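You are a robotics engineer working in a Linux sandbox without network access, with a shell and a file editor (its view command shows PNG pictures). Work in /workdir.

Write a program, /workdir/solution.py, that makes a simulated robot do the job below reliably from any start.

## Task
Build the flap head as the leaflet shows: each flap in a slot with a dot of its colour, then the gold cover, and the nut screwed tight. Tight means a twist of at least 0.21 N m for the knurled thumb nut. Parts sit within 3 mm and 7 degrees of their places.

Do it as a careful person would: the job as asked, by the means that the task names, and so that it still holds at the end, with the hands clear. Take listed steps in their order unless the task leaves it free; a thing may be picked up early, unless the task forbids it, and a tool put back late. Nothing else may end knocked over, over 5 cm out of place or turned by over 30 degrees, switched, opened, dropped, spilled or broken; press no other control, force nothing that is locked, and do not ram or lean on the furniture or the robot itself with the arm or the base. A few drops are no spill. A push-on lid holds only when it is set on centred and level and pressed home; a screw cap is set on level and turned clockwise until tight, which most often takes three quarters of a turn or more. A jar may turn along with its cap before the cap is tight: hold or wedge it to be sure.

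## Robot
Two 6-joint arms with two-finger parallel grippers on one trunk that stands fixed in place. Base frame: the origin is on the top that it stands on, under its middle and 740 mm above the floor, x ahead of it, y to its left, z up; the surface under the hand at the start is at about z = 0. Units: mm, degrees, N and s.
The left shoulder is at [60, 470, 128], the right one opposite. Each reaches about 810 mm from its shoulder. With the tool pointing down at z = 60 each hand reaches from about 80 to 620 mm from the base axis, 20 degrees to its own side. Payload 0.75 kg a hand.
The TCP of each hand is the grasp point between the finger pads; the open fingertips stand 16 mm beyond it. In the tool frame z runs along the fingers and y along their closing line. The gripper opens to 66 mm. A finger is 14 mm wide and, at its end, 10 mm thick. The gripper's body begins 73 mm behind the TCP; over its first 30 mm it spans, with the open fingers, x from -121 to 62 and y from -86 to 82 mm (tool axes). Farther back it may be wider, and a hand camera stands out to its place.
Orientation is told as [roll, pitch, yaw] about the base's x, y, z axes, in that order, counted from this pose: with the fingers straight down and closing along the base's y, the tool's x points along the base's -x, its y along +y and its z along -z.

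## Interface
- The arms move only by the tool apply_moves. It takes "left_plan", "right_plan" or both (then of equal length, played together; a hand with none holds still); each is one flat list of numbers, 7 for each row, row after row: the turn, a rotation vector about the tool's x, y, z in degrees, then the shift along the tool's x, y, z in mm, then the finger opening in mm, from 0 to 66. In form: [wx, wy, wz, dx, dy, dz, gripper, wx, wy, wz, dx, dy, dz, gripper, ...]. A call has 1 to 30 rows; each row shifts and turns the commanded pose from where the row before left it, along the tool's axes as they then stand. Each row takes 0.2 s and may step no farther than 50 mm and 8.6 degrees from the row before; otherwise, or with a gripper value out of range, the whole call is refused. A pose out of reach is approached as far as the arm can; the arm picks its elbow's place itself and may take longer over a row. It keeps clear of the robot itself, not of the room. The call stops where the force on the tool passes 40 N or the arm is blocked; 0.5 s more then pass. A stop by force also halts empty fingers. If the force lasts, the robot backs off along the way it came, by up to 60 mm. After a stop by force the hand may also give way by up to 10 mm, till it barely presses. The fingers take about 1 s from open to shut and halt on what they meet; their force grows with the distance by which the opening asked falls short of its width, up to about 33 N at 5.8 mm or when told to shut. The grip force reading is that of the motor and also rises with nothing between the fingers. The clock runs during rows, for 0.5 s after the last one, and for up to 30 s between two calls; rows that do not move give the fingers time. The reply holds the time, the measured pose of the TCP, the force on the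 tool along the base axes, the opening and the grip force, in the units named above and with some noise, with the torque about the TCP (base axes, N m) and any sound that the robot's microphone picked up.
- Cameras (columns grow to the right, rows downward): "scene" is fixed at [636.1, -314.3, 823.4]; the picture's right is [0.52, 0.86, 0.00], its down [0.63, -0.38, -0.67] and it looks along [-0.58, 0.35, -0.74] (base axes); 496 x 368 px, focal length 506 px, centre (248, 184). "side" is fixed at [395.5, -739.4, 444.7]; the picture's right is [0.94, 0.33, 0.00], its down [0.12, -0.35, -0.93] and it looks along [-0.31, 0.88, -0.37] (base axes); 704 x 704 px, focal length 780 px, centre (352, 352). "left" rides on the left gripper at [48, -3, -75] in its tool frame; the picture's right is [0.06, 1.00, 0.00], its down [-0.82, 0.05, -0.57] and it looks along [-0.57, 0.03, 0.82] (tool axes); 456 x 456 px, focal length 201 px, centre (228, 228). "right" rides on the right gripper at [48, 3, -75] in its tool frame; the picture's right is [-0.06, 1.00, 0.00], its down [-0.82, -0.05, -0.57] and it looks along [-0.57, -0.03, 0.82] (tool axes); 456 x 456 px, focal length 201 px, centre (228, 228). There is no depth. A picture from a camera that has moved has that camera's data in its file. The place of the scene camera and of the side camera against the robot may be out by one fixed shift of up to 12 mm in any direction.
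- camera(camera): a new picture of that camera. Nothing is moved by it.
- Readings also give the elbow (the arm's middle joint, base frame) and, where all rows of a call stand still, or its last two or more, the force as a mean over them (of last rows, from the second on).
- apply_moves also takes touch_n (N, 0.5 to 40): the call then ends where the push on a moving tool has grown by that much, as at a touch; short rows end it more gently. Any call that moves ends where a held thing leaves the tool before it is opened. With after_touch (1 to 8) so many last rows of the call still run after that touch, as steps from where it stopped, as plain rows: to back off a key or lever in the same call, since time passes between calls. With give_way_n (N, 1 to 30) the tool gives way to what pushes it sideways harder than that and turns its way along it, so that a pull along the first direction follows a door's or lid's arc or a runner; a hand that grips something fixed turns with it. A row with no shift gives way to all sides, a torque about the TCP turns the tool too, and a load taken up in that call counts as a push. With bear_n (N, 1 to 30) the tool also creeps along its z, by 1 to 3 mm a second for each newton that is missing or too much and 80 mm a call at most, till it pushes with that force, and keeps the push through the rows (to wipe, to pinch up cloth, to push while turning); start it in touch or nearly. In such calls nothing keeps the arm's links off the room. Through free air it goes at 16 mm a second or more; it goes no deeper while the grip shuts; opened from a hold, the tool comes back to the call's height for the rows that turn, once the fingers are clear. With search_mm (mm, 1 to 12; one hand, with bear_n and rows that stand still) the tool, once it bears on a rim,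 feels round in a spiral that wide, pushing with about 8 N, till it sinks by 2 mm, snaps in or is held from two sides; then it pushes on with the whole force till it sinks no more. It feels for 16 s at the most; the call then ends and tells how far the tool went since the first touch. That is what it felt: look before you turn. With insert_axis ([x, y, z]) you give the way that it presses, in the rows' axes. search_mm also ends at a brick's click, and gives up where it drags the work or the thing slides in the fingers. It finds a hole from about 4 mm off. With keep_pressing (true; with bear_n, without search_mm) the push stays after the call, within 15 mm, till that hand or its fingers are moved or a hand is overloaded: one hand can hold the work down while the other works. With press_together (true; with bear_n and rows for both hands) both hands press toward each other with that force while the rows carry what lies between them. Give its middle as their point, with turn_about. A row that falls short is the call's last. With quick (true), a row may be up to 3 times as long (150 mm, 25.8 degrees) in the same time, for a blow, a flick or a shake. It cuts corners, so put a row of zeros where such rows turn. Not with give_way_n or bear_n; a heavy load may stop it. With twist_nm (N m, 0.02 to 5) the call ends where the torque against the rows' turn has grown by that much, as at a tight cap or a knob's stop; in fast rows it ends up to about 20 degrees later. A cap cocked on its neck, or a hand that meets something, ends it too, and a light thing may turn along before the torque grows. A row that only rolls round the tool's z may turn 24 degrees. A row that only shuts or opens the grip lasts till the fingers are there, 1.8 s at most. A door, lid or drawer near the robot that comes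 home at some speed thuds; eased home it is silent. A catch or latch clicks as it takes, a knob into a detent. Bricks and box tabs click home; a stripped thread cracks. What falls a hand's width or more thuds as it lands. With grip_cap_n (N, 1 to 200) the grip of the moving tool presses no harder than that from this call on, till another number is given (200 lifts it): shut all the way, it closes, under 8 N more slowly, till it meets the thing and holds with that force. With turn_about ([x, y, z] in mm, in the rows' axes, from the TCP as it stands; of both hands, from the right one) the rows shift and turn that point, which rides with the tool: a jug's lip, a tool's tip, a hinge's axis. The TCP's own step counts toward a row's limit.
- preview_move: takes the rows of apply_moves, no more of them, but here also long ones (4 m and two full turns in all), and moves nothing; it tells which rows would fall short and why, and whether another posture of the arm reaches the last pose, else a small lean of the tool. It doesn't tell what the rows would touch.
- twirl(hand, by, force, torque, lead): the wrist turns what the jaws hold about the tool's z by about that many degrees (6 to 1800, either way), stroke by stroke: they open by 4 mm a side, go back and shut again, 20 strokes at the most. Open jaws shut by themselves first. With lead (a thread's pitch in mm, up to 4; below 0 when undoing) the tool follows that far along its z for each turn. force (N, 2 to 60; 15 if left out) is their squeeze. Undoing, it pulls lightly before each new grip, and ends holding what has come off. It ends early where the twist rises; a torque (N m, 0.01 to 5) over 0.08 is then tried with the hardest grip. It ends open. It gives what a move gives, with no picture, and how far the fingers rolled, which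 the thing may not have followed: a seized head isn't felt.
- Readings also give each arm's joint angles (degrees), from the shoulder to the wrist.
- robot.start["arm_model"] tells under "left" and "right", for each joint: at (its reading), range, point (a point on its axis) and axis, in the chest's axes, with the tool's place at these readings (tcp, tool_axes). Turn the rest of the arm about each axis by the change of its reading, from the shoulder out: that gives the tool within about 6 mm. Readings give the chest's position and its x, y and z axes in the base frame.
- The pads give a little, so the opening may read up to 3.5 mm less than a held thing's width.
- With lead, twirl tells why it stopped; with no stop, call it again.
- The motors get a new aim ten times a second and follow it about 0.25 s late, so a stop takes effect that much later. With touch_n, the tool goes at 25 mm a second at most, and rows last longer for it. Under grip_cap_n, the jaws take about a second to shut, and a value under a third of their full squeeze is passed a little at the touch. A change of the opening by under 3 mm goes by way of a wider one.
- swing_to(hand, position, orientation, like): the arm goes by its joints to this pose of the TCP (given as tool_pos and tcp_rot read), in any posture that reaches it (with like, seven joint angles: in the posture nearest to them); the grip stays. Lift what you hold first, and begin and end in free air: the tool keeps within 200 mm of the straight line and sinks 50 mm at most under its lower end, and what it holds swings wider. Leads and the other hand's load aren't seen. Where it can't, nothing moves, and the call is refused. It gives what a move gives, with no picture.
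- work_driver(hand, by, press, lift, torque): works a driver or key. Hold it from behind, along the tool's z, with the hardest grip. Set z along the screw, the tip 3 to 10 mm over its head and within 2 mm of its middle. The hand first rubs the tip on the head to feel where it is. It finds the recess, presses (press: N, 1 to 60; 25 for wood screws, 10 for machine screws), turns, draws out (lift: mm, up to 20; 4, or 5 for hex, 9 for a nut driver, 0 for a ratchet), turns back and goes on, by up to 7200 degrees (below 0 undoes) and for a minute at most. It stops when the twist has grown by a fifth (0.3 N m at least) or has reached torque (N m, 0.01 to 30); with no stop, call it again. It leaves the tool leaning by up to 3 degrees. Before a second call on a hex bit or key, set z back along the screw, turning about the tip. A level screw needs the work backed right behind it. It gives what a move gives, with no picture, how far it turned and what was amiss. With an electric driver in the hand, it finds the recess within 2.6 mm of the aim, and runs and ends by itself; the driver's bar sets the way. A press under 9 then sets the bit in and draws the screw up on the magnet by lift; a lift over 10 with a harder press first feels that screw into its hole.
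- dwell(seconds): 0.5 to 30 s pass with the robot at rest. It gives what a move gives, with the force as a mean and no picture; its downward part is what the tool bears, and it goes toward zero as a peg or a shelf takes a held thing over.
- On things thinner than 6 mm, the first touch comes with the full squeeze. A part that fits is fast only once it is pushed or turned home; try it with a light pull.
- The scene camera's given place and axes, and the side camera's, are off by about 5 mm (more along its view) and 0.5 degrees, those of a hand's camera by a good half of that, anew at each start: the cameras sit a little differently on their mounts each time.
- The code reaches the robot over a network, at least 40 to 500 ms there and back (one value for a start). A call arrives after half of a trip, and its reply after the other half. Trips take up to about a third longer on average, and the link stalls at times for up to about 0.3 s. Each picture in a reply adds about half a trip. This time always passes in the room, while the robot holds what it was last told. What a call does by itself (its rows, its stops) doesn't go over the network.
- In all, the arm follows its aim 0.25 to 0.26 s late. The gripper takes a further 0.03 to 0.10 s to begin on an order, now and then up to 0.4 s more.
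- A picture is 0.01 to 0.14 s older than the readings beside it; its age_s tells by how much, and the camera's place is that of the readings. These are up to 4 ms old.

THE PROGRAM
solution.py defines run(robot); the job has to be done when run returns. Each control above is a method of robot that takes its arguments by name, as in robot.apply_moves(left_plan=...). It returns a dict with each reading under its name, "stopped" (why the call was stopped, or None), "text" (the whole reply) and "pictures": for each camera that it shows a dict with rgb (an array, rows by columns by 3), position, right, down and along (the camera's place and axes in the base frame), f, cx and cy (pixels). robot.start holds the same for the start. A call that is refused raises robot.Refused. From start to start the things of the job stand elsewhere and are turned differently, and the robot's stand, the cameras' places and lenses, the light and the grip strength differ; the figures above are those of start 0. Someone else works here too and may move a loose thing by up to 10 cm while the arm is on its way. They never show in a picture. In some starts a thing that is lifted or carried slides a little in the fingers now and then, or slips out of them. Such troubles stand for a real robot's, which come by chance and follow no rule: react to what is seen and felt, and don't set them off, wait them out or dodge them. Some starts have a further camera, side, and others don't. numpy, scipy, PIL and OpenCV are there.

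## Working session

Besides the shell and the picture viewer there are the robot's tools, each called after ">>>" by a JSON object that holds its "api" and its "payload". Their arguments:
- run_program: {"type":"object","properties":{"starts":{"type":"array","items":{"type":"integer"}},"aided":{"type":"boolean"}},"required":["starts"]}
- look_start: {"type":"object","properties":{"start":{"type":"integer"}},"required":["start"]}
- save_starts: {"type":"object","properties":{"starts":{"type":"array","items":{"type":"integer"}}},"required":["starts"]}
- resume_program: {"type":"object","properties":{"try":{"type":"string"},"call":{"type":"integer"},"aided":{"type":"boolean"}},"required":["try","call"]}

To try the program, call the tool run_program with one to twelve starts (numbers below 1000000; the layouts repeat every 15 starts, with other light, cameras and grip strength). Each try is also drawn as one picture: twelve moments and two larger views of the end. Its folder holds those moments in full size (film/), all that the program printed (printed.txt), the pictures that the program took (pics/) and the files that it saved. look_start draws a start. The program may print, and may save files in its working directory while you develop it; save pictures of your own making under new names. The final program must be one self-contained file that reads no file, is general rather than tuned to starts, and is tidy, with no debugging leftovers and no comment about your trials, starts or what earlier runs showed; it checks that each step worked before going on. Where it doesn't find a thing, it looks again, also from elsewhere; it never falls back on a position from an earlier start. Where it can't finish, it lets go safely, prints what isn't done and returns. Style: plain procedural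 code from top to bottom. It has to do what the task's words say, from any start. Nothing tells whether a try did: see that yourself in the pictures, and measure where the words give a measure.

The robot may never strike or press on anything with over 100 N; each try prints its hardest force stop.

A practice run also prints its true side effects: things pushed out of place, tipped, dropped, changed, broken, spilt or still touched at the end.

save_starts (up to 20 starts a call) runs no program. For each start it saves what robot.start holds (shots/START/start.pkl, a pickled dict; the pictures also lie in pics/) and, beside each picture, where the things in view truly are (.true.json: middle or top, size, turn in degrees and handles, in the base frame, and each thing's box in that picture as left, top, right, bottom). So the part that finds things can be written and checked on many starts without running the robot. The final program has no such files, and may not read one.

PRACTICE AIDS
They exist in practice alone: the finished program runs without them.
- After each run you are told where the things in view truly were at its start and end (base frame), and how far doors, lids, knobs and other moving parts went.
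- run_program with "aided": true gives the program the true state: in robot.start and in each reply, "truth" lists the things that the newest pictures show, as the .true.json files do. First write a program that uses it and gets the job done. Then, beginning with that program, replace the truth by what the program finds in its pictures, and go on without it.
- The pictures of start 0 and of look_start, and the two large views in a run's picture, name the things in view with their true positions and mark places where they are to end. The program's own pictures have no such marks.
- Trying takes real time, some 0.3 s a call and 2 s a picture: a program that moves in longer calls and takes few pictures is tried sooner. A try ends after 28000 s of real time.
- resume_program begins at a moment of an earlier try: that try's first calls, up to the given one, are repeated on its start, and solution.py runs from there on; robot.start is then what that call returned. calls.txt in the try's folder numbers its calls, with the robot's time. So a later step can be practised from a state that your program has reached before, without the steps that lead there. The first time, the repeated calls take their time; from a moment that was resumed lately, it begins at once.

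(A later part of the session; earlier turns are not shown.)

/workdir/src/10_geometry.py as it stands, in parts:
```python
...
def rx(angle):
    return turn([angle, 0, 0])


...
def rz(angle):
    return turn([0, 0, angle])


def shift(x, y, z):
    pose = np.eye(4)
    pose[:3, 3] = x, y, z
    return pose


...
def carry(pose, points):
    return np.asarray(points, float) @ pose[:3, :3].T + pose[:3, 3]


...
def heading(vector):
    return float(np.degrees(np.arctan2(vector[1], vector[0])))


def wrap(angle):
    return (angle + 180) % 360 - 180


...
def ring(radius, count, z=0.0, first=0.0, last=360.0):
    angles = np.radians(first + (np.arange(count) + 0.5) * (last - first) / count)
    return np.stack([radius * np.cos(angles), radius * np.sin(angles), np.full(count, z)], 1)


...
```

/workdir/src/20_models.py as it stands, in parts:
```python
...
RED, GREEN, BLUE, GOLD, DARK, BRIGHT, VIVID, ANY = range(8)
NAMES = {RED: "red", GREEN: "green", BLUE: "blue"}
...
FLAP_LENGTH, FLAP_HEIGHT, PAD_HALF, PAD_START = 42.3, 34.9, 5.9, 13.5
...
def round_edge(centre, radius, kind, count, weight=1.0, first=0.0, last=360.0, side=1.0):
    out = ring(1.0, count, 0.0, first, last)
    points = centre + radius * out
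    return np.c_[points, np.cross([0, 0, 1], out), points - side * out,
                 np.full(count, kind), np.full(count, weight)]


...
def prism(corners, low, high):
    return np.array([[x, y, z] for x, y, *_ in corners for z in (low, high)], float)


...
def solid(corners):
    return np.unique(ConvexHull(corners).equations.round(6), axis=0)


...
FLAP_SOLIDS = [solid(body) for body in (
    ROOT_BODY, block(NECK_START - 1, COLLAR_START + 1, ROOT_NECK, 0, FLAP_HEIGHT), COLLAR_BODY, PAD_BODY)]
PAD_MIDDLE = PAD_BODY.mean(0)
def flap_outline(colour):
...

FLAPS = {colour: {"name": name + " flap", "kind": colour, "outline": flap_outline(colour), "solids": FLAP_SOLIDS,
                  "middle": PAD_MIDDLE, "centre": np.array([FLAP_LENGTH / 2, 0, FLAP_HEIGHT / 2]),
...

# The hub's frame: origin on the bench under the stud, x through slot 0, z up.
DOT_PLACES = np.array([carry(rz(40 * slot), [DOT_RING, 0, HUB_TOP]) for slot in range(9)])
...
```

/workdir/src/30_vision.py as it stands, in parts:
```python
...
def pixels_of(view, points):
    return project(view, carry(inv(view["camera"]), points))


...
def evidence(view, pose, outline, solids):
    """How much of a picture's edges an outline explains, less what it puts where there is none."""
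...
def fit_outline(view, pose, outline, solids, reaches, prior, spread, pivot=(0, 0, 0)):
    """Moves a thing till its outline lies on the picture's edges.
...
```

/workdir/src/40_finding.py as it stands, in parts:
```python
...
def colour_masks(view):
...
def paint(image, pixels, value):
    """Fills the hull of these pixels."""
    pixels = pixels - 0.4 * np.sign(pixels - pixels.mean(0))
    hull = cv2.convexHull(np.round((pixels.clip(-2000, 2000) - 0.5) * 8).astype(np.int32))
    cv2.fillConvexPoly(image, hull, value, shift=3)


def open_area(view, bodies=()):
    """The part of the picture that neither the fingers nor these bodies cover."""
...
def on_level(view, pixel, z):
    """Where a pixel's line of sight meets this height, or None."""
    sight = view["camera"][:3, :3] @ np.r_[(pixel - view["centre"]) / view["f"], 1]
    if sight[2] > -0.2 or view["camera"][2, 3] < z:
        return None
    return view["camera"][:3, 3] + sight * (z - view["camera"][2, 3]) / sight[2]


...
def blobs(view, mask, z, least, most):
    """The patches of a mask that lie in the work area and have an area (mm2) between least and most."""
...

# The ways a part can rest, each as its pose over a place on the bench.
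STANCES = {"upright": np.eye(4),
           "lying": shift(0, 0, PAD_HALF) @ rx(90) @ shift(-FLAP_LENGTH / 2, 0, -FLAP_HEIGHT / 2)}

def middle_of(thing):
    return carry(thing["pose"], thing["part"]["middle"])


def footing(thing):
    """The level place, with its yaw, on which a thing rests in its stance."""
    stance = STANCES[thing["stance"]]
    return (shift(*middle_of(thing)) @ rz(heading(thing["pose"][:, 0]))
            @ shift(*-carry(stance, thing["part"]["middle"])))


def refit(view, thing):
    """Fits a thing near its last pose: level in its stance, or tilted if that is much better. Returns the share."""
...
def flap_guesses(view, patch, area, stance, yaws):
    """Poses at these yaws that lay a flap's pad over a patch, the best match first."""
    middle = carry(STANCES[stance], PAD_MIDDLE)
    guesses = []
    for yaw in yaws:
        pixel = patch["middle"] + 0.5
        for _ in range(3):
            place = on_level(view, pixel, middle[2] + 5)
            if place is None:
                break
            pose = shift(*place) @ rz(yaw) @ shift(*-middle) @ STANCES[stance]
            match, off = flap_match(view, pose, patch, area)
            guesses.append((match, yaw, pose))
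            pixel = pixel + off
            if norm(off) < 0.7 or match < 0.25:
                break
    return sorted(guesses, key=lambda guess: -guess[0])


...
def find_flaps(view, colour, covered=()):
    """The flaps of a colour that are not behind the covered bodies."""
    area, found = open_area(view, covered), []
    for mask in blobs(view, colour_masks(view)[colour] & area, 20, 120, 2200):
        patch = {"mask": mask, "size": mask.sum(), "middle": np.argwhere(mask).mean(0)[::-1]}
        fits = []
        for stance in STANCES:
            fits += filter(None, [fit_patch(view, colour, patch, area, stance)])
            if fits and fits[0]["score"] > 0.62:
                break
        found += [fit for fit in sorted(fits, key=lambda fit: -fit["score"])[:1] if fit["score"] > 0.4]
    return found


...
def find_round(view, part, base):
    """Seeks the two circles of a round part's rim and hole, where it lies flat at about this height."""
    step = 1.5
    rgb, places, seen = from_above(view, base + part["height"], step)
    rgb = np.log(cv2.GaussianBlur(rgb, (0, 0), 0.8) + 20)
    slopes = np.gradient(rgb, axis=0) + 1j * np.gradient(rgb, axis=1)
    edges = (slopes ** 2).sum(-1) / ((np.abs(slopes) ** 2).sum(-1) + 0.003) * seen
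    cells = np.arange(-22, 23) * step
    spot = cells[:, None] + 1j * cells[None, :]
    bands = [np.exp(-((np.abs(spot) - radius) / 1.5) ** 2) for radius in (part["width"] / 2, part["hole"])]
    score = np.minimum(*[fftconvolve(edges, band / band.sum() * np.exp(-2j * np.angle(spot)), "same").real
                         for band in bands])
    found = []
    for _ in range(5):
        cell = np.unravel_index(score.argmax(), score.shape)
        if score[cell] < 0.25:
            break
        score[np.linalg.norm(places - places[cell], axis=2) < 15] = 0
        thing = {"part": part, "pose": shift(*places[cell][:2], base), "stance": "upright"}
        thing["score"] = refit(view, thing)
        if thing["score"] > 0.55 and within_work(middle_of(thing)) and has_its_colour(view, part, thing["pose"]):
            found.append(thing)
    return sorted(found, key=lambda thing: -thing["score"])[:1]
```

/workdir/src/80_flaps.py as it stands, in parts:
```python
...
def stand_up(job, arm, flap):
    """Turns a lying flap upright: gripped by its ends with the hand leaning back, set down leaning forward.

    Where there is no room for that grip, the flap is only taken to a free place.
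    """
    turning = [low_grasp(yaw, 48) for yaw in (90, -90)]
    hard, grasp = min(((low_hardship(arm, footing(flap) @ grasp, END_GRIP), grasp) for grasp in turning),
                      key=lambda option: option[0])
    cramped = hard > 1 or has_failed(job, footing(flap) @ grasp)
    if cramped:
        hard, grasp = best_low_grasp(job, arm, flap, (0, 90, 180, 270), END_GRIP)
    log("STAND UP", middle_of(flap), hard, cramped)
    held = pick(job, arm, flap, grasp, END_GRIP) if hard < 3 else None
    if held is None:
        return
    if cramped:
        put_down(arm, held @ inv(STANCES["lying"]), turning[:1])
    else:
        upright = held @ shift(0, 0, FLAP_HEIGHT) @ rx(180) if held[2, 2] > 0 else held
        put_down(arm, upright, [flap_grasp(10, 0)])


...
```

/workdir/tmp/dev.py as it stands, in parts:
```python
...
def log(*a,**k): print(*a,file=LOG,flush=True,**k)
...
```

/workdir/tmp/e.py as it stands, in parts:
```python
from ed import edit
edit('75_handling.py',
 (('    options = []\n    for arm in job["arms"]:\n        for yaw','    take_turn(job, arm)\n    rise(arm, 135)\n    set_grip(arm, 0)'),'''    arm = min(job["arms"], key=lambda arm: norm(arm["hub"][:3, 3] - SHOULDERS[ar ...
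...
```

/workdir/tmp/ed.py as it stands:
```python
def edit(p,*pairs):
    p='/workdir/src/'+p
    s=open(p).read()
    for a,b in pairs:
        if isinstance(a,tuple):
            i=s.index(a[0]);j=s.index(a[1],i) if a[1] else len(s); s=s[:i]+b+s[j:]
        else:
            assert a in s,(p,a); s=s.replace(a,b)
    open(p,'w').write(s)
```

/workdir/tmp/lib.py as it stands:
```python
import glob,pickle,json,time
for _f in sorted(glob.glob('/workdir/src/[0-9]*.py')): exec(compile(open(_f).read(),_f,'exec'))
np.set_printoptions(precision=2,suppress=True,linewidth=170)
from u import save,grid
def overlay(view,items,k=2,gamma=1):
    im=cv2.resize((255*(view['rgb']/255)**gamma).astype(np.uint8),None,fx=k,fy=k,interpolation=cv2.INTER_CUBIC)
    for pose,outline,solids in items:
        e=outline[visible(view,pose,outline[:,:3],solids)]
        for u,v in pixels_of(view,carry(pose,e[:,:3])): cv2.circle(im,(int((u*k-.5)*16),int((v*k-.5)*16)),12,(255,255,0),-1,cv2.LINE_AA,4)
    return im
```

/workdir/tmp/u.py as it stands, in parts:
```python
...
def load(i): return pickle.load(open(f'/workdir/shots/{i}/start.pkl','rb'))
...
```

View /workdir/tmp/z.png

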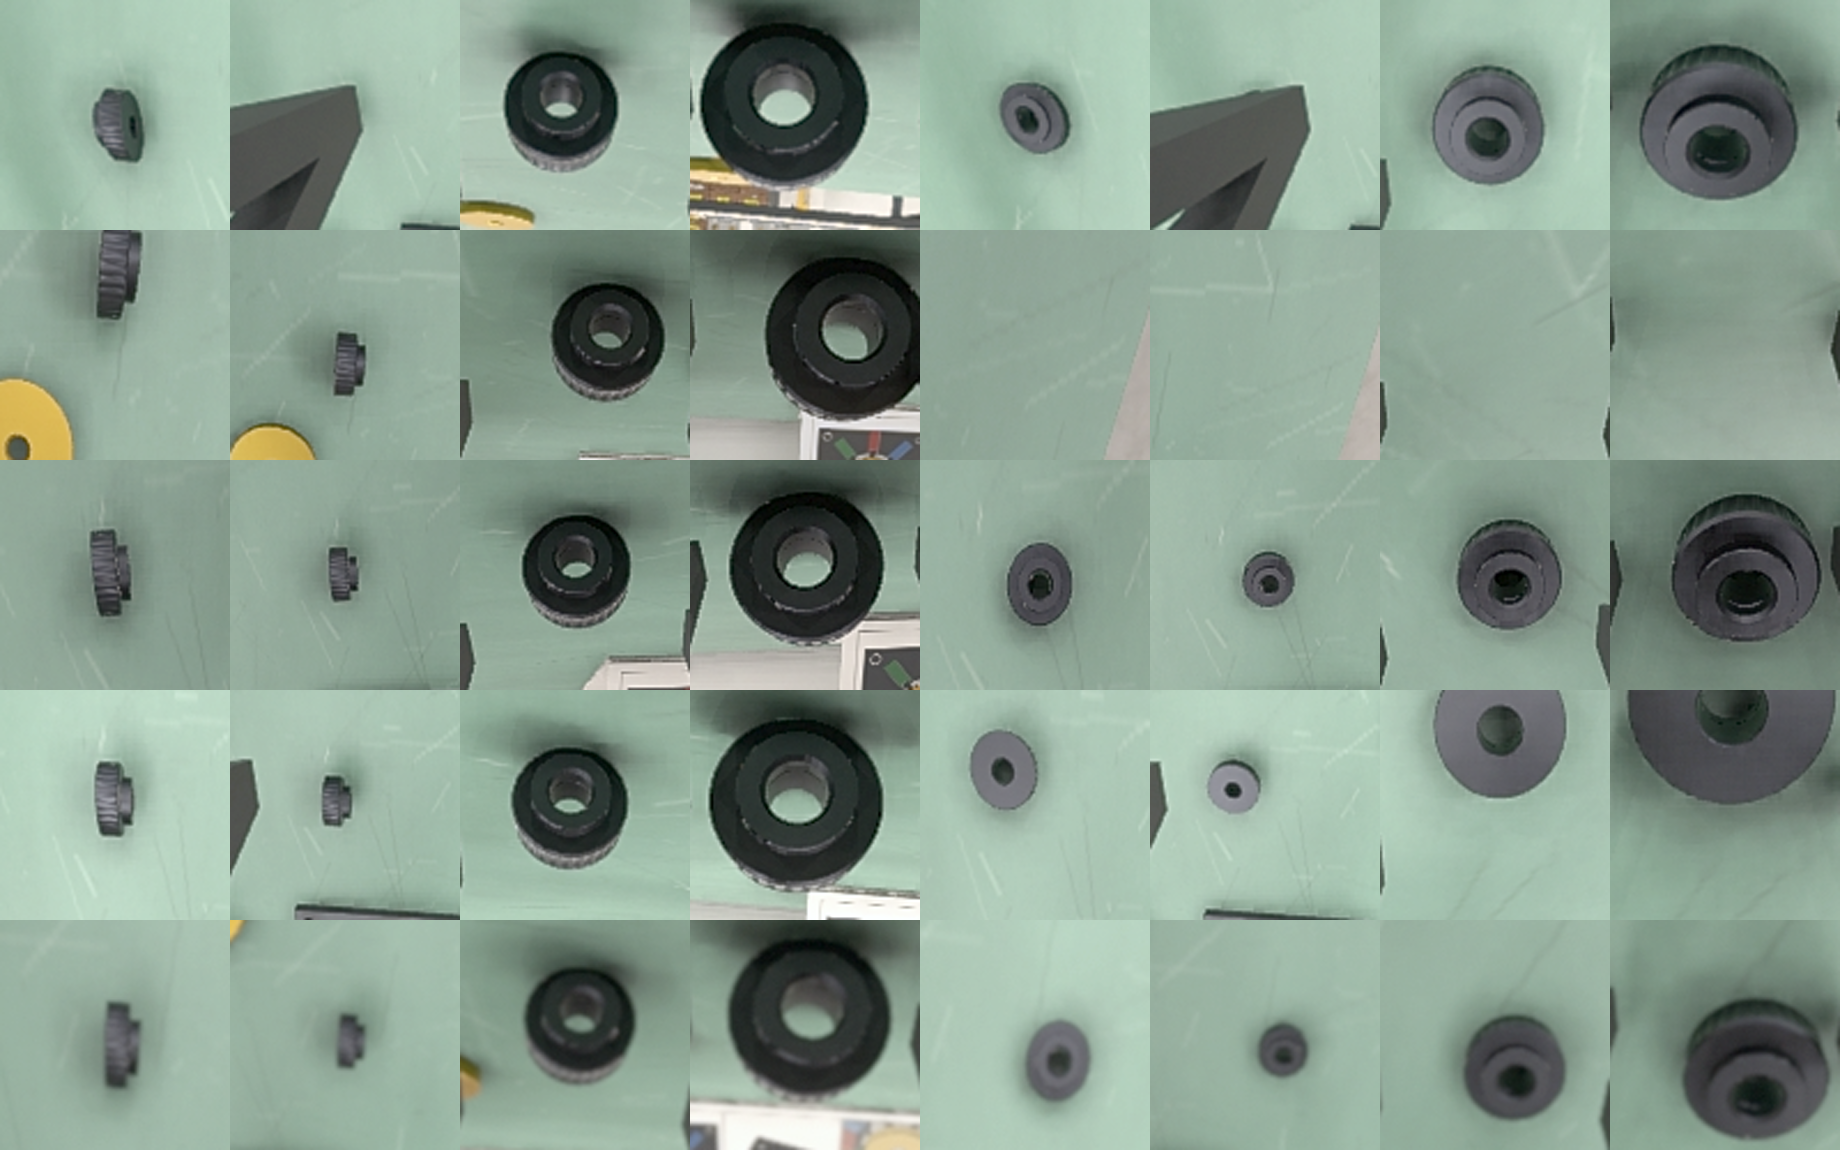

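```bash
cd /workdir/tmp; cp -r ../src src_035; grep -n "STANCES\|NUT\b" ../src/*.py | cut -c1-170; cat > e1.py <<'E'
from ed import edit
edit('20_models.py',
 (('FLAPS = {colour','# The hub\'s frame'),'''# A part's stances are the ways it can rest, each as its pose over a place on the bench.
FLAP_STANCES = {"upright": np.eye(4),
                "lying": shift(0, 0, PAD_HALF) @ rx(90) @ shift(-FLAP_LENGTH / 2, 0, -FLAP_HEIGHT / 2)}
FLAPS = {colour: {"name": name + " flap", "kind": colour, "outline": flap_outline(colour), "solids": FLAP_SOLIDS,
                  "middle": PAD_MIDDLE, "centre": np.array([FLAP_LENGTH / 2, 0, FLAP_HEIGHT / 2]),
                  "width": 2 * PAD_HALF, "stances": FLAP_STANCES} for colour, name in NAMES.items()}


def round_part(name, kind, radius, height, hole, collar_height=0.0, collar_radius=0.0):
    """A disc with a hole, which may stand on a narrower collar. Its frame: origin under its middle, z up."""
    top = round_edge((0, 0, height), 0.983 * radius, kind, 48)
    low = round_edge((0, 0, collar_height), 0.983 * radius, kind, 48, 0.7)
    top[:, 8] -= 1
    low[:, 8] += 1
    edges = [top, low, round_edge((0, 0, height), hole, BRIGHT, 20, 0.7, side=-1)]
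    bodies = [prism(ring(0.98 * radius, 24), collar_height, height)]
    middle, stances = np.array([0, 0, (collar_height + height) / 2]), {"upright": np.eye(4)}
    if collar_height:
        edges += [round_edge((0, 0, 0), collar_radius, ANY, 32, 0.7), round_edge((0, 0, 0), hole, ANY, 20, 0.7)]
        bodies.append(prism(ring(0.98 * collar_radius, 16), 0, collar_height))
        stances.update(inverted=shift(0, 0, height) @ rx(180), rolling=shift(0, 0, radius) @ rx(90) @ shift(*-middle))
    return {"name": name, "kind": kind, "outline": np.vstack(edges), "solids": [solid(body) for body in bodies],
            "middle": middle, "centre": middle, "width": 2 * radius, "height": height, "hole": hole, "stances": stances}


COVER = round_part("cover", GOLD, 28.0, 9.3, 6.0)
NUT = round_part("nut", DARK, 16.0, 16.0, 5.35, 6.0, 10.0)

'''))
edit('40_finding.py',
 (('# The ways a part can rest','def middle_of'),'''def stance_of(thing):
    return thing["part"]["stances"][thing["stance"]]


'''),
 ('''    stance = STANCES[thing["stance"]]
    return (shift(*middle_of(thing)) @ rz(heading(thing["pose"][:, 0]))
            @ shift(*-carry(stance, thing["part"]["middle"])))''','''    return (shift(*middle_of(thing)) @ rz(heading(thing["pose"][:, 0]))
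            @ shift(*-carry(stance_of(thing), thing["part"]["middle"])))'''),
 ('STANCES[thing["stance"]]','stance_of(thing)'),('STANCES[stance]','FLAP_STANCES[stance]'),('in STANCES','in FLAP_STANCES'))
edit('75_handling.py',('STANCES[thing["stance"]]','stance_of(thing)'))
edit('80_flaps.py',('STANCES["lying"]','stance_of(flap)'))
E
python e1.py; cat > t1.py <<'E'
from lib import *
for s in (2,4,7,12,10):
    V=pickle.load(open(f'/workdir/runs/035_start{s}/views.pkl','rb'))
    W=[v for v in V if v['fits'] and v['fits'][-1][0] in('again','inverted')]
    for i in (0,1,2,3,4,8,9,10):
        v=W[i];v['rgb']=v['rgb'].astype(np.float32);tag,pose=v['fits'][-1][:2]
        if s==4 and i>2: continue
        c=carry(pose,[0,0,11])
        if tag=='inverted':
            th={'part':NUT,'pose':shift(c[0],c[1],0),'stance':'upright'}
            f=find_round(v,NUT,0)
            if not f: print(s,i,'none');continue
            th=f[0]
        else: th={'part':NUT,'pose':pose,'stance':'upright'}
        out=[]
        for st in ('upright','inverted'):
            t={'part':NUT,'stance':st,'pose':shift(*middle_of(th))@shift(*-carry(NUT['stances'][st],NUT['middle']))@NUT['stances'][st]}
            sh=refit(v,t);out+=[sh,evidence(v,t['pose'],NUT['outline'],NUT['solids']),np.degrees(np.arccos(abs(t['pose'][2,2]))),footing(t)[2,3]]
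        ev=[]
        if tag=='inverted':
            for r in (9,9.5,10,10.5,11):
                P=round_part('n',DARK,16,16,5.35,6,r);p,sh=fit_outline(v,t['pose'],P['outline'],P['solids'],[2,2],t['pose'],[1,1,1,2,2,2],P['middle']);ev.append(round(evidence(v,p,P['outline'],P['solids'])))
        print(s,i,tag,np.array(out),ev)
E
python t1.py
```

```text
../src/20_models.py:99:NUT = round_part("nut", DARK, 16.0, 16.0, 5.35, 6.0)
../src/40_finding.py:155:STANCES = {"upright": np.eye(4),
../src/40_finding.py:165:    stance = STANCES[thing["stance"]]
../src/40_finding.py:172:    part, stance = thing["part"], STANCES[thing["stance"]]
../src/40_finding.py:210:    middle = carry(STANCES[stance], PAD_MIDDLE)
../src/40_finding.py:218:            pose = shift(*place) @ rz(yaw) @ shift(*-middle) @ STANCES[stance]
../src/40_finding.py:232:    tilt = STANCES[stance][:3, :3]
../src/40_finding.py:251:        for stance in STANCES:
../src/75_handling.py:50:    slope, options = (thing["pose"] @ inv(STANCES[thing["stance"]]))[:3, 2], []
../src/75_handling.py:161:        log("   gap", arm["gap"], arm["reply"][arm["name"] + "_grasp_force"], as_step(inv(STANCES[thing["stance"]]) @ grasp @ held), arm["pose"]
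../src/80_flaps.py:46:        put_down(arm, held @ inv(STANCES["lying"]), turning[:1])
../src/85_cover_nut.py:133:        if not holds(arm, NUT):
../src/85_cover_nut.py:159:            arm, nuts = seek(job, NUT, attempt)
../src/85_cover_nut.py:164:                held = over_stud(job, arm, NUT, held, 6)
../src/85_cover_nut.py:167:            if holds(arm, NUT):
../src/85_cover_nut.py:169:        tight = (there or holds(arm, NUT)) and screw_nut(arm)
../src/85_cover_nut.py:172:        there, down = check_seat(job, arm, NUT, NUT_SEAT)
2 0 again [ 0.88 68.43  1.53 -0.2   0.53 15.26  0.    6.02] []
2 1 again [ 0.88 71.55  1.85 -0.34  0.54 16.21  0.    5.75] []
2 2 again [ 0.81 60.93  1.96 -0.53  0.58  3.12  7.73  7.7 ] []
2 3 inverted [ 0.77 49.33  0.15  3.96  0.87 75.17  1.07  5.34] [50, 69, 72, 67, 58]
2 4 inverted [  0.62   9.25   0.15 -10.17   0.7   12.28  10.58   0.27] [11, 12, 12, 12, 12]
2 8 inverted [ 0.76 44.85  0.15 -4.65  0.77 56.75  1.34  1.05] [28, 54, 60, 42, 55]
2 9 inverted [ 0.75 47.45  0.19 -5.1   0.72 54.85  1.41 -0.14] [25, 40, 56, 51, 47]
2 10 inverted [ 0.81 56.15  0.2  -5.45  0.75 59.05  1.77 -0.27] [35, 40, 60, 54, 42]
4 0 again [ 0.89 65.58  0.19 -1.28  0.51 19.94  0.    4.88] []
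4 1 again [ 0.86 64.52  0.29 -1.52  0.51 16.16  0.    4.59] []
4 2 again [ 0.76 53.32  0.36 -1.58  0.57  8.06  0.56 11.48] []
7 0 again [ 0.89 65.28  0.2  -1.16  0.49 24.18  0.    5.08] []
7 1 again [ 0.84 63.27  0.25 -1.41  0.59 24.06  0.24 -0.7 ] []
7 2 again [ 0.76 58.54  0.37 -1.55  0.63  9.85  6.36  6.98] []
7 3 inverted [ 0.9  49.4   0.11 -1.42  0.88 58.45  0.1   4.31] [43, 58, 58, 50, 37]
7 4 inverted [ 0.76 12.61  0.13  1.32  0.8  20.41  0.83  6.03] [19, 20, 20, 25, 21]
7 8 inverted [ 0.82 57.3   4.45 -4.12  0.79 61.26  1.71  1.53] [33, 50, 61, 60, 57]
7 9 inverted [ 0.78 48.73  0.21 -4.26  0.73 55.38  1.79  0.79] [41, 45, 62, 50, 54]
7 10 inverted [ 0.82 56.45  0.17 -5.09  0.74 49.98  1.46  0.14] [36, 44, 58, 57, 45]
12 0 again [ 0.89 72.92  1.58  1.01  0.55 36.91  1.13  7.31] []
12 1 again [ 0.91 74.28  1.68  0.62  0.51 21.84  0.    6.71] []
12 2 again [ 0.81 64.87  1.95  0.17  0.48  8.48  0.    6.2 ] []
12 3 inverted [ 0.93 53.4   0.37  3.71  0.74 35.52  1.47 12.52] [37, 37, 37, 37, 37]
12 4 inverted [ 0.86 27.32  0.12  3.25  0.7  14.09 20.18  6.07] [20, 18, 17, 15, 10]
12 8 inverted [ 1.   62.75  0.47  0.88  0.6  27.1   0.7   7.18] [26, 26, 26, 26, 26]
12 9 inverted [ 0.98 64.05  0.8   0.27  0.6  30.5   0.95  6.42] [27, 27, 27, 27, 27]
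12 10 inverted [ 0.85 54.35  0.71  0.16  0.53 24.6   0.    6.16] [28, 28, 28, 28, 28]
10 0 again [ 0.78 48.52  0.82 -1.22  0.43 10.11  0.    5.19] []
10 1 again [ 0.78 62.02  1.05 -1.22  0.45 17.32  0.    4.86] []
10 2 again [ 0.76 61.4   0.85 -0.96  0.55  7.26  0.    4.99] []
10 3 inverted [ 0.91 48.02  0.16 -3.26  0.79 52.67  0.36  2.38] [51, 53, 51, 39, 32]
10 4 inverted [ 0.78 14.32  0.07 -5.07  0.69 16.05  0.46  1.85] [14, 16, 16, 19, 15]
10 8 inverted [ 0.68 34.85  0.22 -6.53  0.66 43.45  1.25 -1.94] [34, 34, 50, 48, 37]
10 9 inverted [ 0.71 37.2   0.18 -6.65  0.68 46.45  3.68 -1.57] [34, 37, 46, 44, 38]
10 10 inverted [ 0.77 42.35  0.24 -6.28  0.69 53.72  3.78 -1.11] [38, 40, 54, 54, 41]
```

```bash
cd /workdir/tmp; cat > e1.py <<'E'
from ed import edit
edit('40_finding.py',
 ('''    return sorted(found, key=lambda thing: -thing["score"])[:1]
''','''    return sorted(found, key=lambda thing: -thing["score"])[:1]


def find_rolling_nut(view):
    """Seeks the nut where it stands on its rim."""
    stance, radius, found = NUT["stances"]["rolling"], NUT["width"] / 2, []
    for mask in blobs(view, colour_masks(view)[DARK] & open_area(view), radius, 250, 1100):
        place = on_level(view, np.argwhere(mask).mean(0)[::-1] + 0.5, radius)
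        for yaw in range(0, 360, 20):
            guess = shift(*place[:2], 0) @ rz(yaw) @ stance
            pose, share = fit_outline(view, guess, NUT["outline"], NUT["solids"], [4, 3, 2, 2], guess,
                                      [1, 12, 1, 5, 3, 5], NUT["middle"])
            drawn = np.zeros(mask.shape, np.uint8)
            for body in NUT["bodies"]:
                paint(drawn, pixels_of(view, carry(pose, body)), 1)
            match = (mask & (drawn > 0)).sum() / (mask | (drawn > 0)).sum()
            found.append({"part": NUT, "pose": pose, "stance": "rolling", "score": share * match,'sm':(share,match)})
    return [thing for thing in sorted(found, key=lambda thing: -thing["score"])[:1] if thing["score"] > 0.0]


def has_turned_over(view, nut):
    """Whether a flat nut is seen to lie the other way up than was thought; if so, its stance is put right."""
    other = {**nut, "stance": "inverted" if nut["stance"] == "upright" else "upright",
             "pose": nut["pose"] @ shift(*2 * NUT["middle"]) @ rx(180)}
    if refit(view, other) < 0.55:
        return False
    old, new = (evidence(view, fit["pose"], NUT["outline"], NUT["solids"]) * (0.8 if fit["stance"] == "upright" else 1)
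                for fit in (nut, other))
    log("   face", nut["stance"], round(old), round(new))
    if new > old:
        nut.update(other)
    return new > old
'''))
edit('20_models.py',('''"solids": [solid(body) for body in bodies],
            "middle": middle, "centre": middle, "width": 2 * radius, "height": height, "hole": hole, "stances": stances}''','''"bodies": bodies,
            "solids": [solid(body) for body in bodies], "middle": middle, "centre": middle, "width": 2 * radius,
            "height": height, "hole": hole, "stances": stances}'''))
E
python e1.py; cat > t1.py <<'E'
from lib import *
for s in (2,4,7,12,10):
    V=pickle.load(open(f'/workdir/runs/035_start{s}/views.pkl','rb'))
    for n,v in enumerate(V):
        v['rgb']=v['rgb'].astype(np.float32);tag,pose=v['fits'][-1][:2] if v['fits'] else ('-',None)
        t0=time.time();f=find_rolling_nut(v);t1=time.time()
        if tag=='edge':
            g=find_round(v,NUT,0)
            print(s,n,'EDGE',[(np.round(t['sm'],2),middle_of(t)-carry(pose,NUT['middle']),round(wrap(heading(t['pose'][:,2])-heading(pose[:,2])))) for t in f],[(round(t['score'],2),middle_of(t)) for t in g],round(t1-t0,1))
        elif f and f[0]['score']>.35: print(s,n,tag,[(np.round(t['sm'],2),middle_of(t)) for t in f])
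E
python t1.py
```

```text
< truncated: earlier output is in /tmp/bash_jobs.1000/1c57015d1eeb/stdout >
 11.43]))] 5.4
7 17 EDGE [(array([0.63, 0.72]), array([-39.58, 171.89,  -0.19]), -153)] [(0.65, array([125.56,  12.64,   9.72]))] 2.9
7 18 EDGE [(array([0.86, 0.5 ]), array([-2.48,  0.42, -1.13]), 0)] [] 1.1
7 19 EDGE [(array([0.42, 0.34]), array([19.88,  0.49, -0.1 ]), -88)] [] 0.4
7 20 EDGE [(array([0.84, 0.72]), array([-2.55,  0.22, -1.23]), -1)] [] 0.6
7 21 - [(array([0.77, 0.68]), array([261.12, 179.46,  14.65]))]
7 22 - [(array([0.75, 0.77]), array([267.94, 188.95,  15.42]))]
7 23 - [(array([0.69, 0.57]), array([143.03,  94.93,  16.09]))]
7 24 - [(array([0.71, 0.71]), array([213.38, 122.38,  16.04]))]
7 26 inverted [(array([0.75, 0.72]), array([261.52, 181.54,  16.16]))]
7 27 inverted [(array([0.83, 0.62]), array([281.27, 141.44,  16.62]))]
7 28 inverted [(array([0.65, 0.68]), array([132.  , 140.6 ,  16.32]))]
7 29 inverted [(array([0.78, 0.7 ]), array([195.87, 218.34,  16.28]))]
7 30 inverted [(array([0.56, 0.85]), array([ 162.59, -228.22,   15.76]))]
7 31 inverted [(array([0.77, 0.58]), array([291.07, 168.72,  16.96]))]
7 32 inverted [(array([0.74, 0.71]), array([283.46, 164.85,  17.61]))]
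12 0 - [(array([0.74, 0.65]), array([  96.12, -225.96,   16.12]))]
12 1 hub [(array([0.64, 0.63]), array([  91.18, -138.3 ,   16.09]))]
12 2 hub [(array([0.83, 0.54]), array([ 224.22, -110.23,   16.18]))]
12 3 hub [(array([0.74, 0.72]), array([ 106.93, -231.51,   15.78]))]
12 4 - [(array([0.66, 0.56]), array([106.82, 277.42,  17.25]))]
12 5 - [(array([0.73, 0.54]), array([ 229.21, -123.01,   15.04]))]
12 6 - [(array([0.77, 0.59]), array([  95.33, -167.08,   15.89]))]
12 8 hub [(array([0.53, 0.8 ]), array([16.2 , 26.87, 16.47]))]
12 9 hub [(array([0.59, 0.65]), array([113.51, 234.64,  15.47]))]
12 11 - [(array([0.67, 0.57]), array([  90.43, -171.61,   16.74]))]
12 12 - [(array([0.82, 0.68]), array([  79.39, -142.74,   16.24]))]
12 16 EDGE [(array([0.84, 0.87]), array([ 0.59,  1.89, -0.55]), 1)] [] 2.0
12 17 EDGE [(array([0.86, 0.81]), array([-4.43,  2.14, -0.34]), 1)] [(0.64, array([142.46,  35.38,   8.07]))] 1.8
12 18 EDGE [(array([0.87, 0.71]), array([ 0.4 ,  6.64, -1.71]), 1)] [(0.8, array([125.06, 187.42,   9.98]))] 5.4
12 19 EDGE [(array([0.52, 0.65]), array([ 2.66,  1.01, -0.27]), 159)] [] 1.7
12 20 EDGE [(array([0.85, 0.77]), array([-6.43,  4.53, -1.66]), 2)] [] 2.7
12 21 EDGE [(array([0.43, 0.57]), array([-36.79, 165.62,  -0.29]), 31)] [] 1.1
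12 22 EDGE [(array([0.31, 0.42]), array([-26.36,   1.21,  -0.21]), 15)] [] 0.4
12 23 EDGE [] [] 0.0
12 24 - [(array([0.85, 0.87]), array([126.14, 183.6 ,  15.36]))]
12 26 - [(array([0.85, 0.71]), array([126.53, 187.65,  14.62]))]
12 27 - [(array([0.68, 0.61]), array([124.3 , 180.6 ,  15.13]))]
12 29 inverted [(array([0.72, 0.71]), array([ 103.14, -238.21,   15.14]))]
12 31 inverted [(array([0.85, 0.67]), array([  97.91, -232.69,   15.03]))]
12 33 inverted [(array([0.7, 0.7]), array([ 140.69, -130.98,   15.4 ]))]
10 0 - [(array([0.66, 0.77]), array([   3.38, -244.96,   15.71]))]
10 1 hub [(array([0.71, 0.64]), array([  12.29, -261.71,   16.27]))]
10 3 hub [(array([0.66, 0.65]), array([  51.8 , -146.34,   14.77]))]
10 4 - [(array([0.7 , 0.67]), array([   4.33, -135.14,   16.2 ]))]
10 5 hub [(array([0.67, 0.83]), array([ 52.27, 168.3 ,  15.22]))]
10 6 hub [(array([0.46, 0.94]), array([ 51.68, 170.81,  14.71]))]
10 7 hub [(array([0.79, 0.85]), array([ 52.62, 168.  ,  15.18]))]
10 8 - [(array([0.53, 0.69]), array([ 57.68, 174.31,  17.35]))]
10 9 - [(array([0.61, 0.6 ]), array([  37.85, -224.67,   15.45]))]
10 10 - [(array([0.65, 0.7 ]), array([  -4.24, -219.21,   16.02]))]
10 15 EDGE [(array([0.66, 0.7 ]), array([-156.91, -451.45,   -0.85]), -20)] [] 4.6
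10 16 EDGE [(array([0.8 , 0.79]), array([ 3.58, -5.38, -2.22]), 0)] [] 2.5
10 17 EDGE [(array([0.76, 0.72]), array([ -75.49, -467.31,   -0.41]), 154)] [] 6.0
10 18 EDGE [(array([0.54, 0.67]), array([ 7.  , -2.85,  0.87]), 154)] [] 1.2
10 19 EDGE [(array([0.78, 0.8 ]), array([ 3.14, -2.83, -2.82]), -2)] [(0.68, array([157.79, 225.05,  12.56]))]
Still running in the background as job /tmp/bash_jobs.1000/1c57015d1eeb (pid 1695).
```

```bash
cd /workdir/tmp; kill -- -$(cat /tmp/bash_jobs.1000/1c57015d1eeb/pid) 2>/dev/null; grep EDGE /tmp/bash_jobs.1000/1c57015d1eeb/stdout | head -24 | cut -c1-170; nproc; cat > t1.py <<'E'
import os;os.environ['OMP_NUM_THREADS']=os.environ['OPENBLAS_NUM_THREADS']='1'
from lib import *
log=print
rng=np.random.default_rng(0)
for s in (2,4,7,12,10):
    V=pickle.load(open(f'/workdir/runs/035_start{s}/views.pkl','rb'))
    W=[v for v in V if v['fits'] and v['fits'][-1][0]=='edge']
    for v in W[5:8]:
        v['rgb']=v['rgb'].astype(np.float32);pose=v['fits'][-1][1]
        c=carry(pose,NUT['middle']);out=[]
        for k in range(3):
            t={'part':NUT,'stance':'rolling','pose':shift(*c[:2]+rng.normal(0,2.5,2),0)@rz(heading(pose[:,2])+90+rng.normal(0,4))@NUT['stances']['rolling']}
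            sh=refit(v,t);out+=[sh,*(middle_of(t)-c),wrap(heading(t['pose'][:,2])-heading(pose[:,2]))]
        print(s,np.round(out,2))
E
time python t1.py
```

```text
2 14 EDGE [(array([0.74, 0.71]), array([ -76.13, -391.85,   -0.08]), 158)] [] 4.2
2 15 EDGE [(array([0.68, 0.62]), array([ -81.95, -352.44,   -1.69]), -18)] [(0.65, array([173.14, -66.66,  12.55]))] 1.9
2 16 EDGE [(array([0.87, 0.71]), array([  52.97, -367.39,    0.8 ]), 158)] [] 5.7
2 17 EDGE [(array([0.49, 0.7 ]), array([-7.2 , -5.38, -1.81]), -160)] [] 2.4
2 18 EDGE [(array([0.69, 0.78]), array([ -89.37, -352.14,    0.33]), -29)] [(0.56, array([100.58,  79.3 ,   8.9 ]))] 1.9
2 19 EDGE [(array([0.27, 0.45]), array([   9.08, -104.49,    0.13]), -69)] [] 0.5
2 20 EDGE [(array([0.21, 0.21]), array([ -5.53, -84.97,   0.02]), -114)] [] 0.5
2 21 EDGE [] [] 0.0
4 16 EDGE [(array([0.76, 0.75]), array([ 1.99, -9.09,  0.33]), 0)] [(0.56, array([103.94,  63.01,   6.72]))] 4.1
4 17 EDGE [(array([0.74, 0.74]), array([  3.15, -10.22,  -1.11]), -1)] [] 3.2
4 18 EDGE [(array([0.83, 0.76]), array([ 1.67, -9.51, -3.02]), -1)] [] 8.4
4 19 EDGE [(array([0.71, 0.58]), array([   7.73, -389.25,    0.22]), -166)] [] 2.6
4 20 EDGE [(array([0.83, 0.73]), array([  2.9 , -10.25,  -2.41]), 0)] [(0.55, array([176.79, 265.93,  12.44]))] 3.7
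4 21 EDGE [(array([0.46, 0.44]), array([-101.28, -240.81,    0.84]), -56)] [(0.74, array([45.03,  2.97, 12.76]))] 2.5
4 22 EDGE [(array([0.85, 0.72]), array([ 5.03, -8.16, -0.78]), 180)] [] 1.7
4 23 EDGE [(array([0.33, 0.59]), array([13.77, -5.55, -0.59]), 162)] [] 0.6
7 13 EDGE [(array([0.93, 0.9 ]), array([ 1.11, -0.92, -1.39]), 0)] [] 5.1
7 14 EDGE [(array([0.91, 0.89]), array([ 1.18, -0.67, -0.61]), 0)] [] 2.4
7 15 EDGE [(array([0.58, 0.6 ]), array([-43.3 , 323.04,  -0.61]), 31)] [] 4.1
7 16 EDGE [(array([0.81, 0.81]), array([ 2.08, -0.52, -1.99]), -1)] [(0.61, array([ 189.86, -228.24,   11.43]))] 5.4
7 17 EDGE [(array([0.63, 0.72]), array([-39.58, 171.89,  -0.19]), -153)] [(0.65, array([125.56,  12.64,   9.72]))] 2.9
7 18 EDGE [(array([0.86, 0.5 ]), array([-2.48,  0.42, -1.13]), 0)] [] 1.1
7 19 EDGE [(array([0.42, 0.34]), array([19.88,  0.49, -0.1 ]), -88)] [] 0.4
7 20 EDGE [(array([0.84, 0.72]), array([-2.55,  0.22, -1.23]), -1)] [] 0.6
2
2 [ 0.77 -0.49 -4.04 -1.96  2.53  0.78 -0.12 -4.04 -2.13  2.34  0.74  0.27 -4.06 -2.24  1.97]
2 [ 0.8  -0.36 -4.15 -1.96  1.84  0.81 -0.53 -4.16 -1.9   1.42  0.8  -0.28 -4.16 -2.    1.72]
2 [ 0.74  0.27 -4.18 -1.97  2.01  0.76  0.03 -4.17 -1.96  2.18  0.73  0.05 -4.18 -1.91  1.87]
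4 [ 0.87  4.31 -8.43 -1.05 -0.66  0.87  4.28 -8.42 -1.06 -0.84  0.88  3.86 -8.47 -1.23 -0.19]
4 [ 0.81  4.61 -8.21 -0.92  0.25  0.81  4.76 -8.22 -0.86  0.62  0.81  4.51 -8.21 -0.95  0.11]
4 [ 0.22 -0.78  3.65  0.    7.84  0.78  4.55 -7.5  -0.78 -0.5   0.77  4.21 -7.55 -0.86 -0.43]
7 [ 0.86 -2.59  0.44 -1.09 -0.01  0.84 -1.92  0.4  -1.37 -0.45  0.85 -1.97  0.46 -1.36  0.86]
7 [ 0.88 -2.7   0.38 -1.06 -0.64  0.85 -2.58  0.38 -1.11 -0.18  0.84 -3.04  0.39 -0.94 -0.18]
7 [ 0.81 -2.32  0.25 -1.32  0.05  0.82 -2.57  0.24 -1.21 -0.54  0.82 -2.56  0.23 -1.21 -0.67]
12 [ 0.79 -0.35  1.65 -0.2   0.87  0.8  -0.51  1.64 -0.28  1.64  0.8   0.08  1.62 -0.01  2.07]
12 [ 0.85  0.14  1.95 -0.02  1.4   0.85  0.07  1.92 -0.05  1.99  0.85  0.2   1.95  0.    1.09]
12 [ 0.84  0.56  1.84 -0.31  2.2   0.8   0.77  1.84 -0.28  2.17  0.83  0.63  1.85 -0.26  2.07]
10 [ 0.65  1.32 -0.96 -3.72 -0.6   0.62  2.98 -0.97 -2.95  0.83  0.57  3.38 -0.87 -2.74  3.32]
10 [ 0.64  2.03 -0.94 -3.23  0.05  0.67  3.16 -0.89 -2.77 -1.11  0.68  2.03 -0.86 -3.29 -2.17]
10 [ 0.6   2.08 -0.54 -3.45 -0.87  0.61  2.29 -0.55 -3.4  -0.05  0.61  2.42 -0.53 -3.35 -0.3 ]
real	0m30.313s
user	0m29.865s
sys	0m0.268s
```

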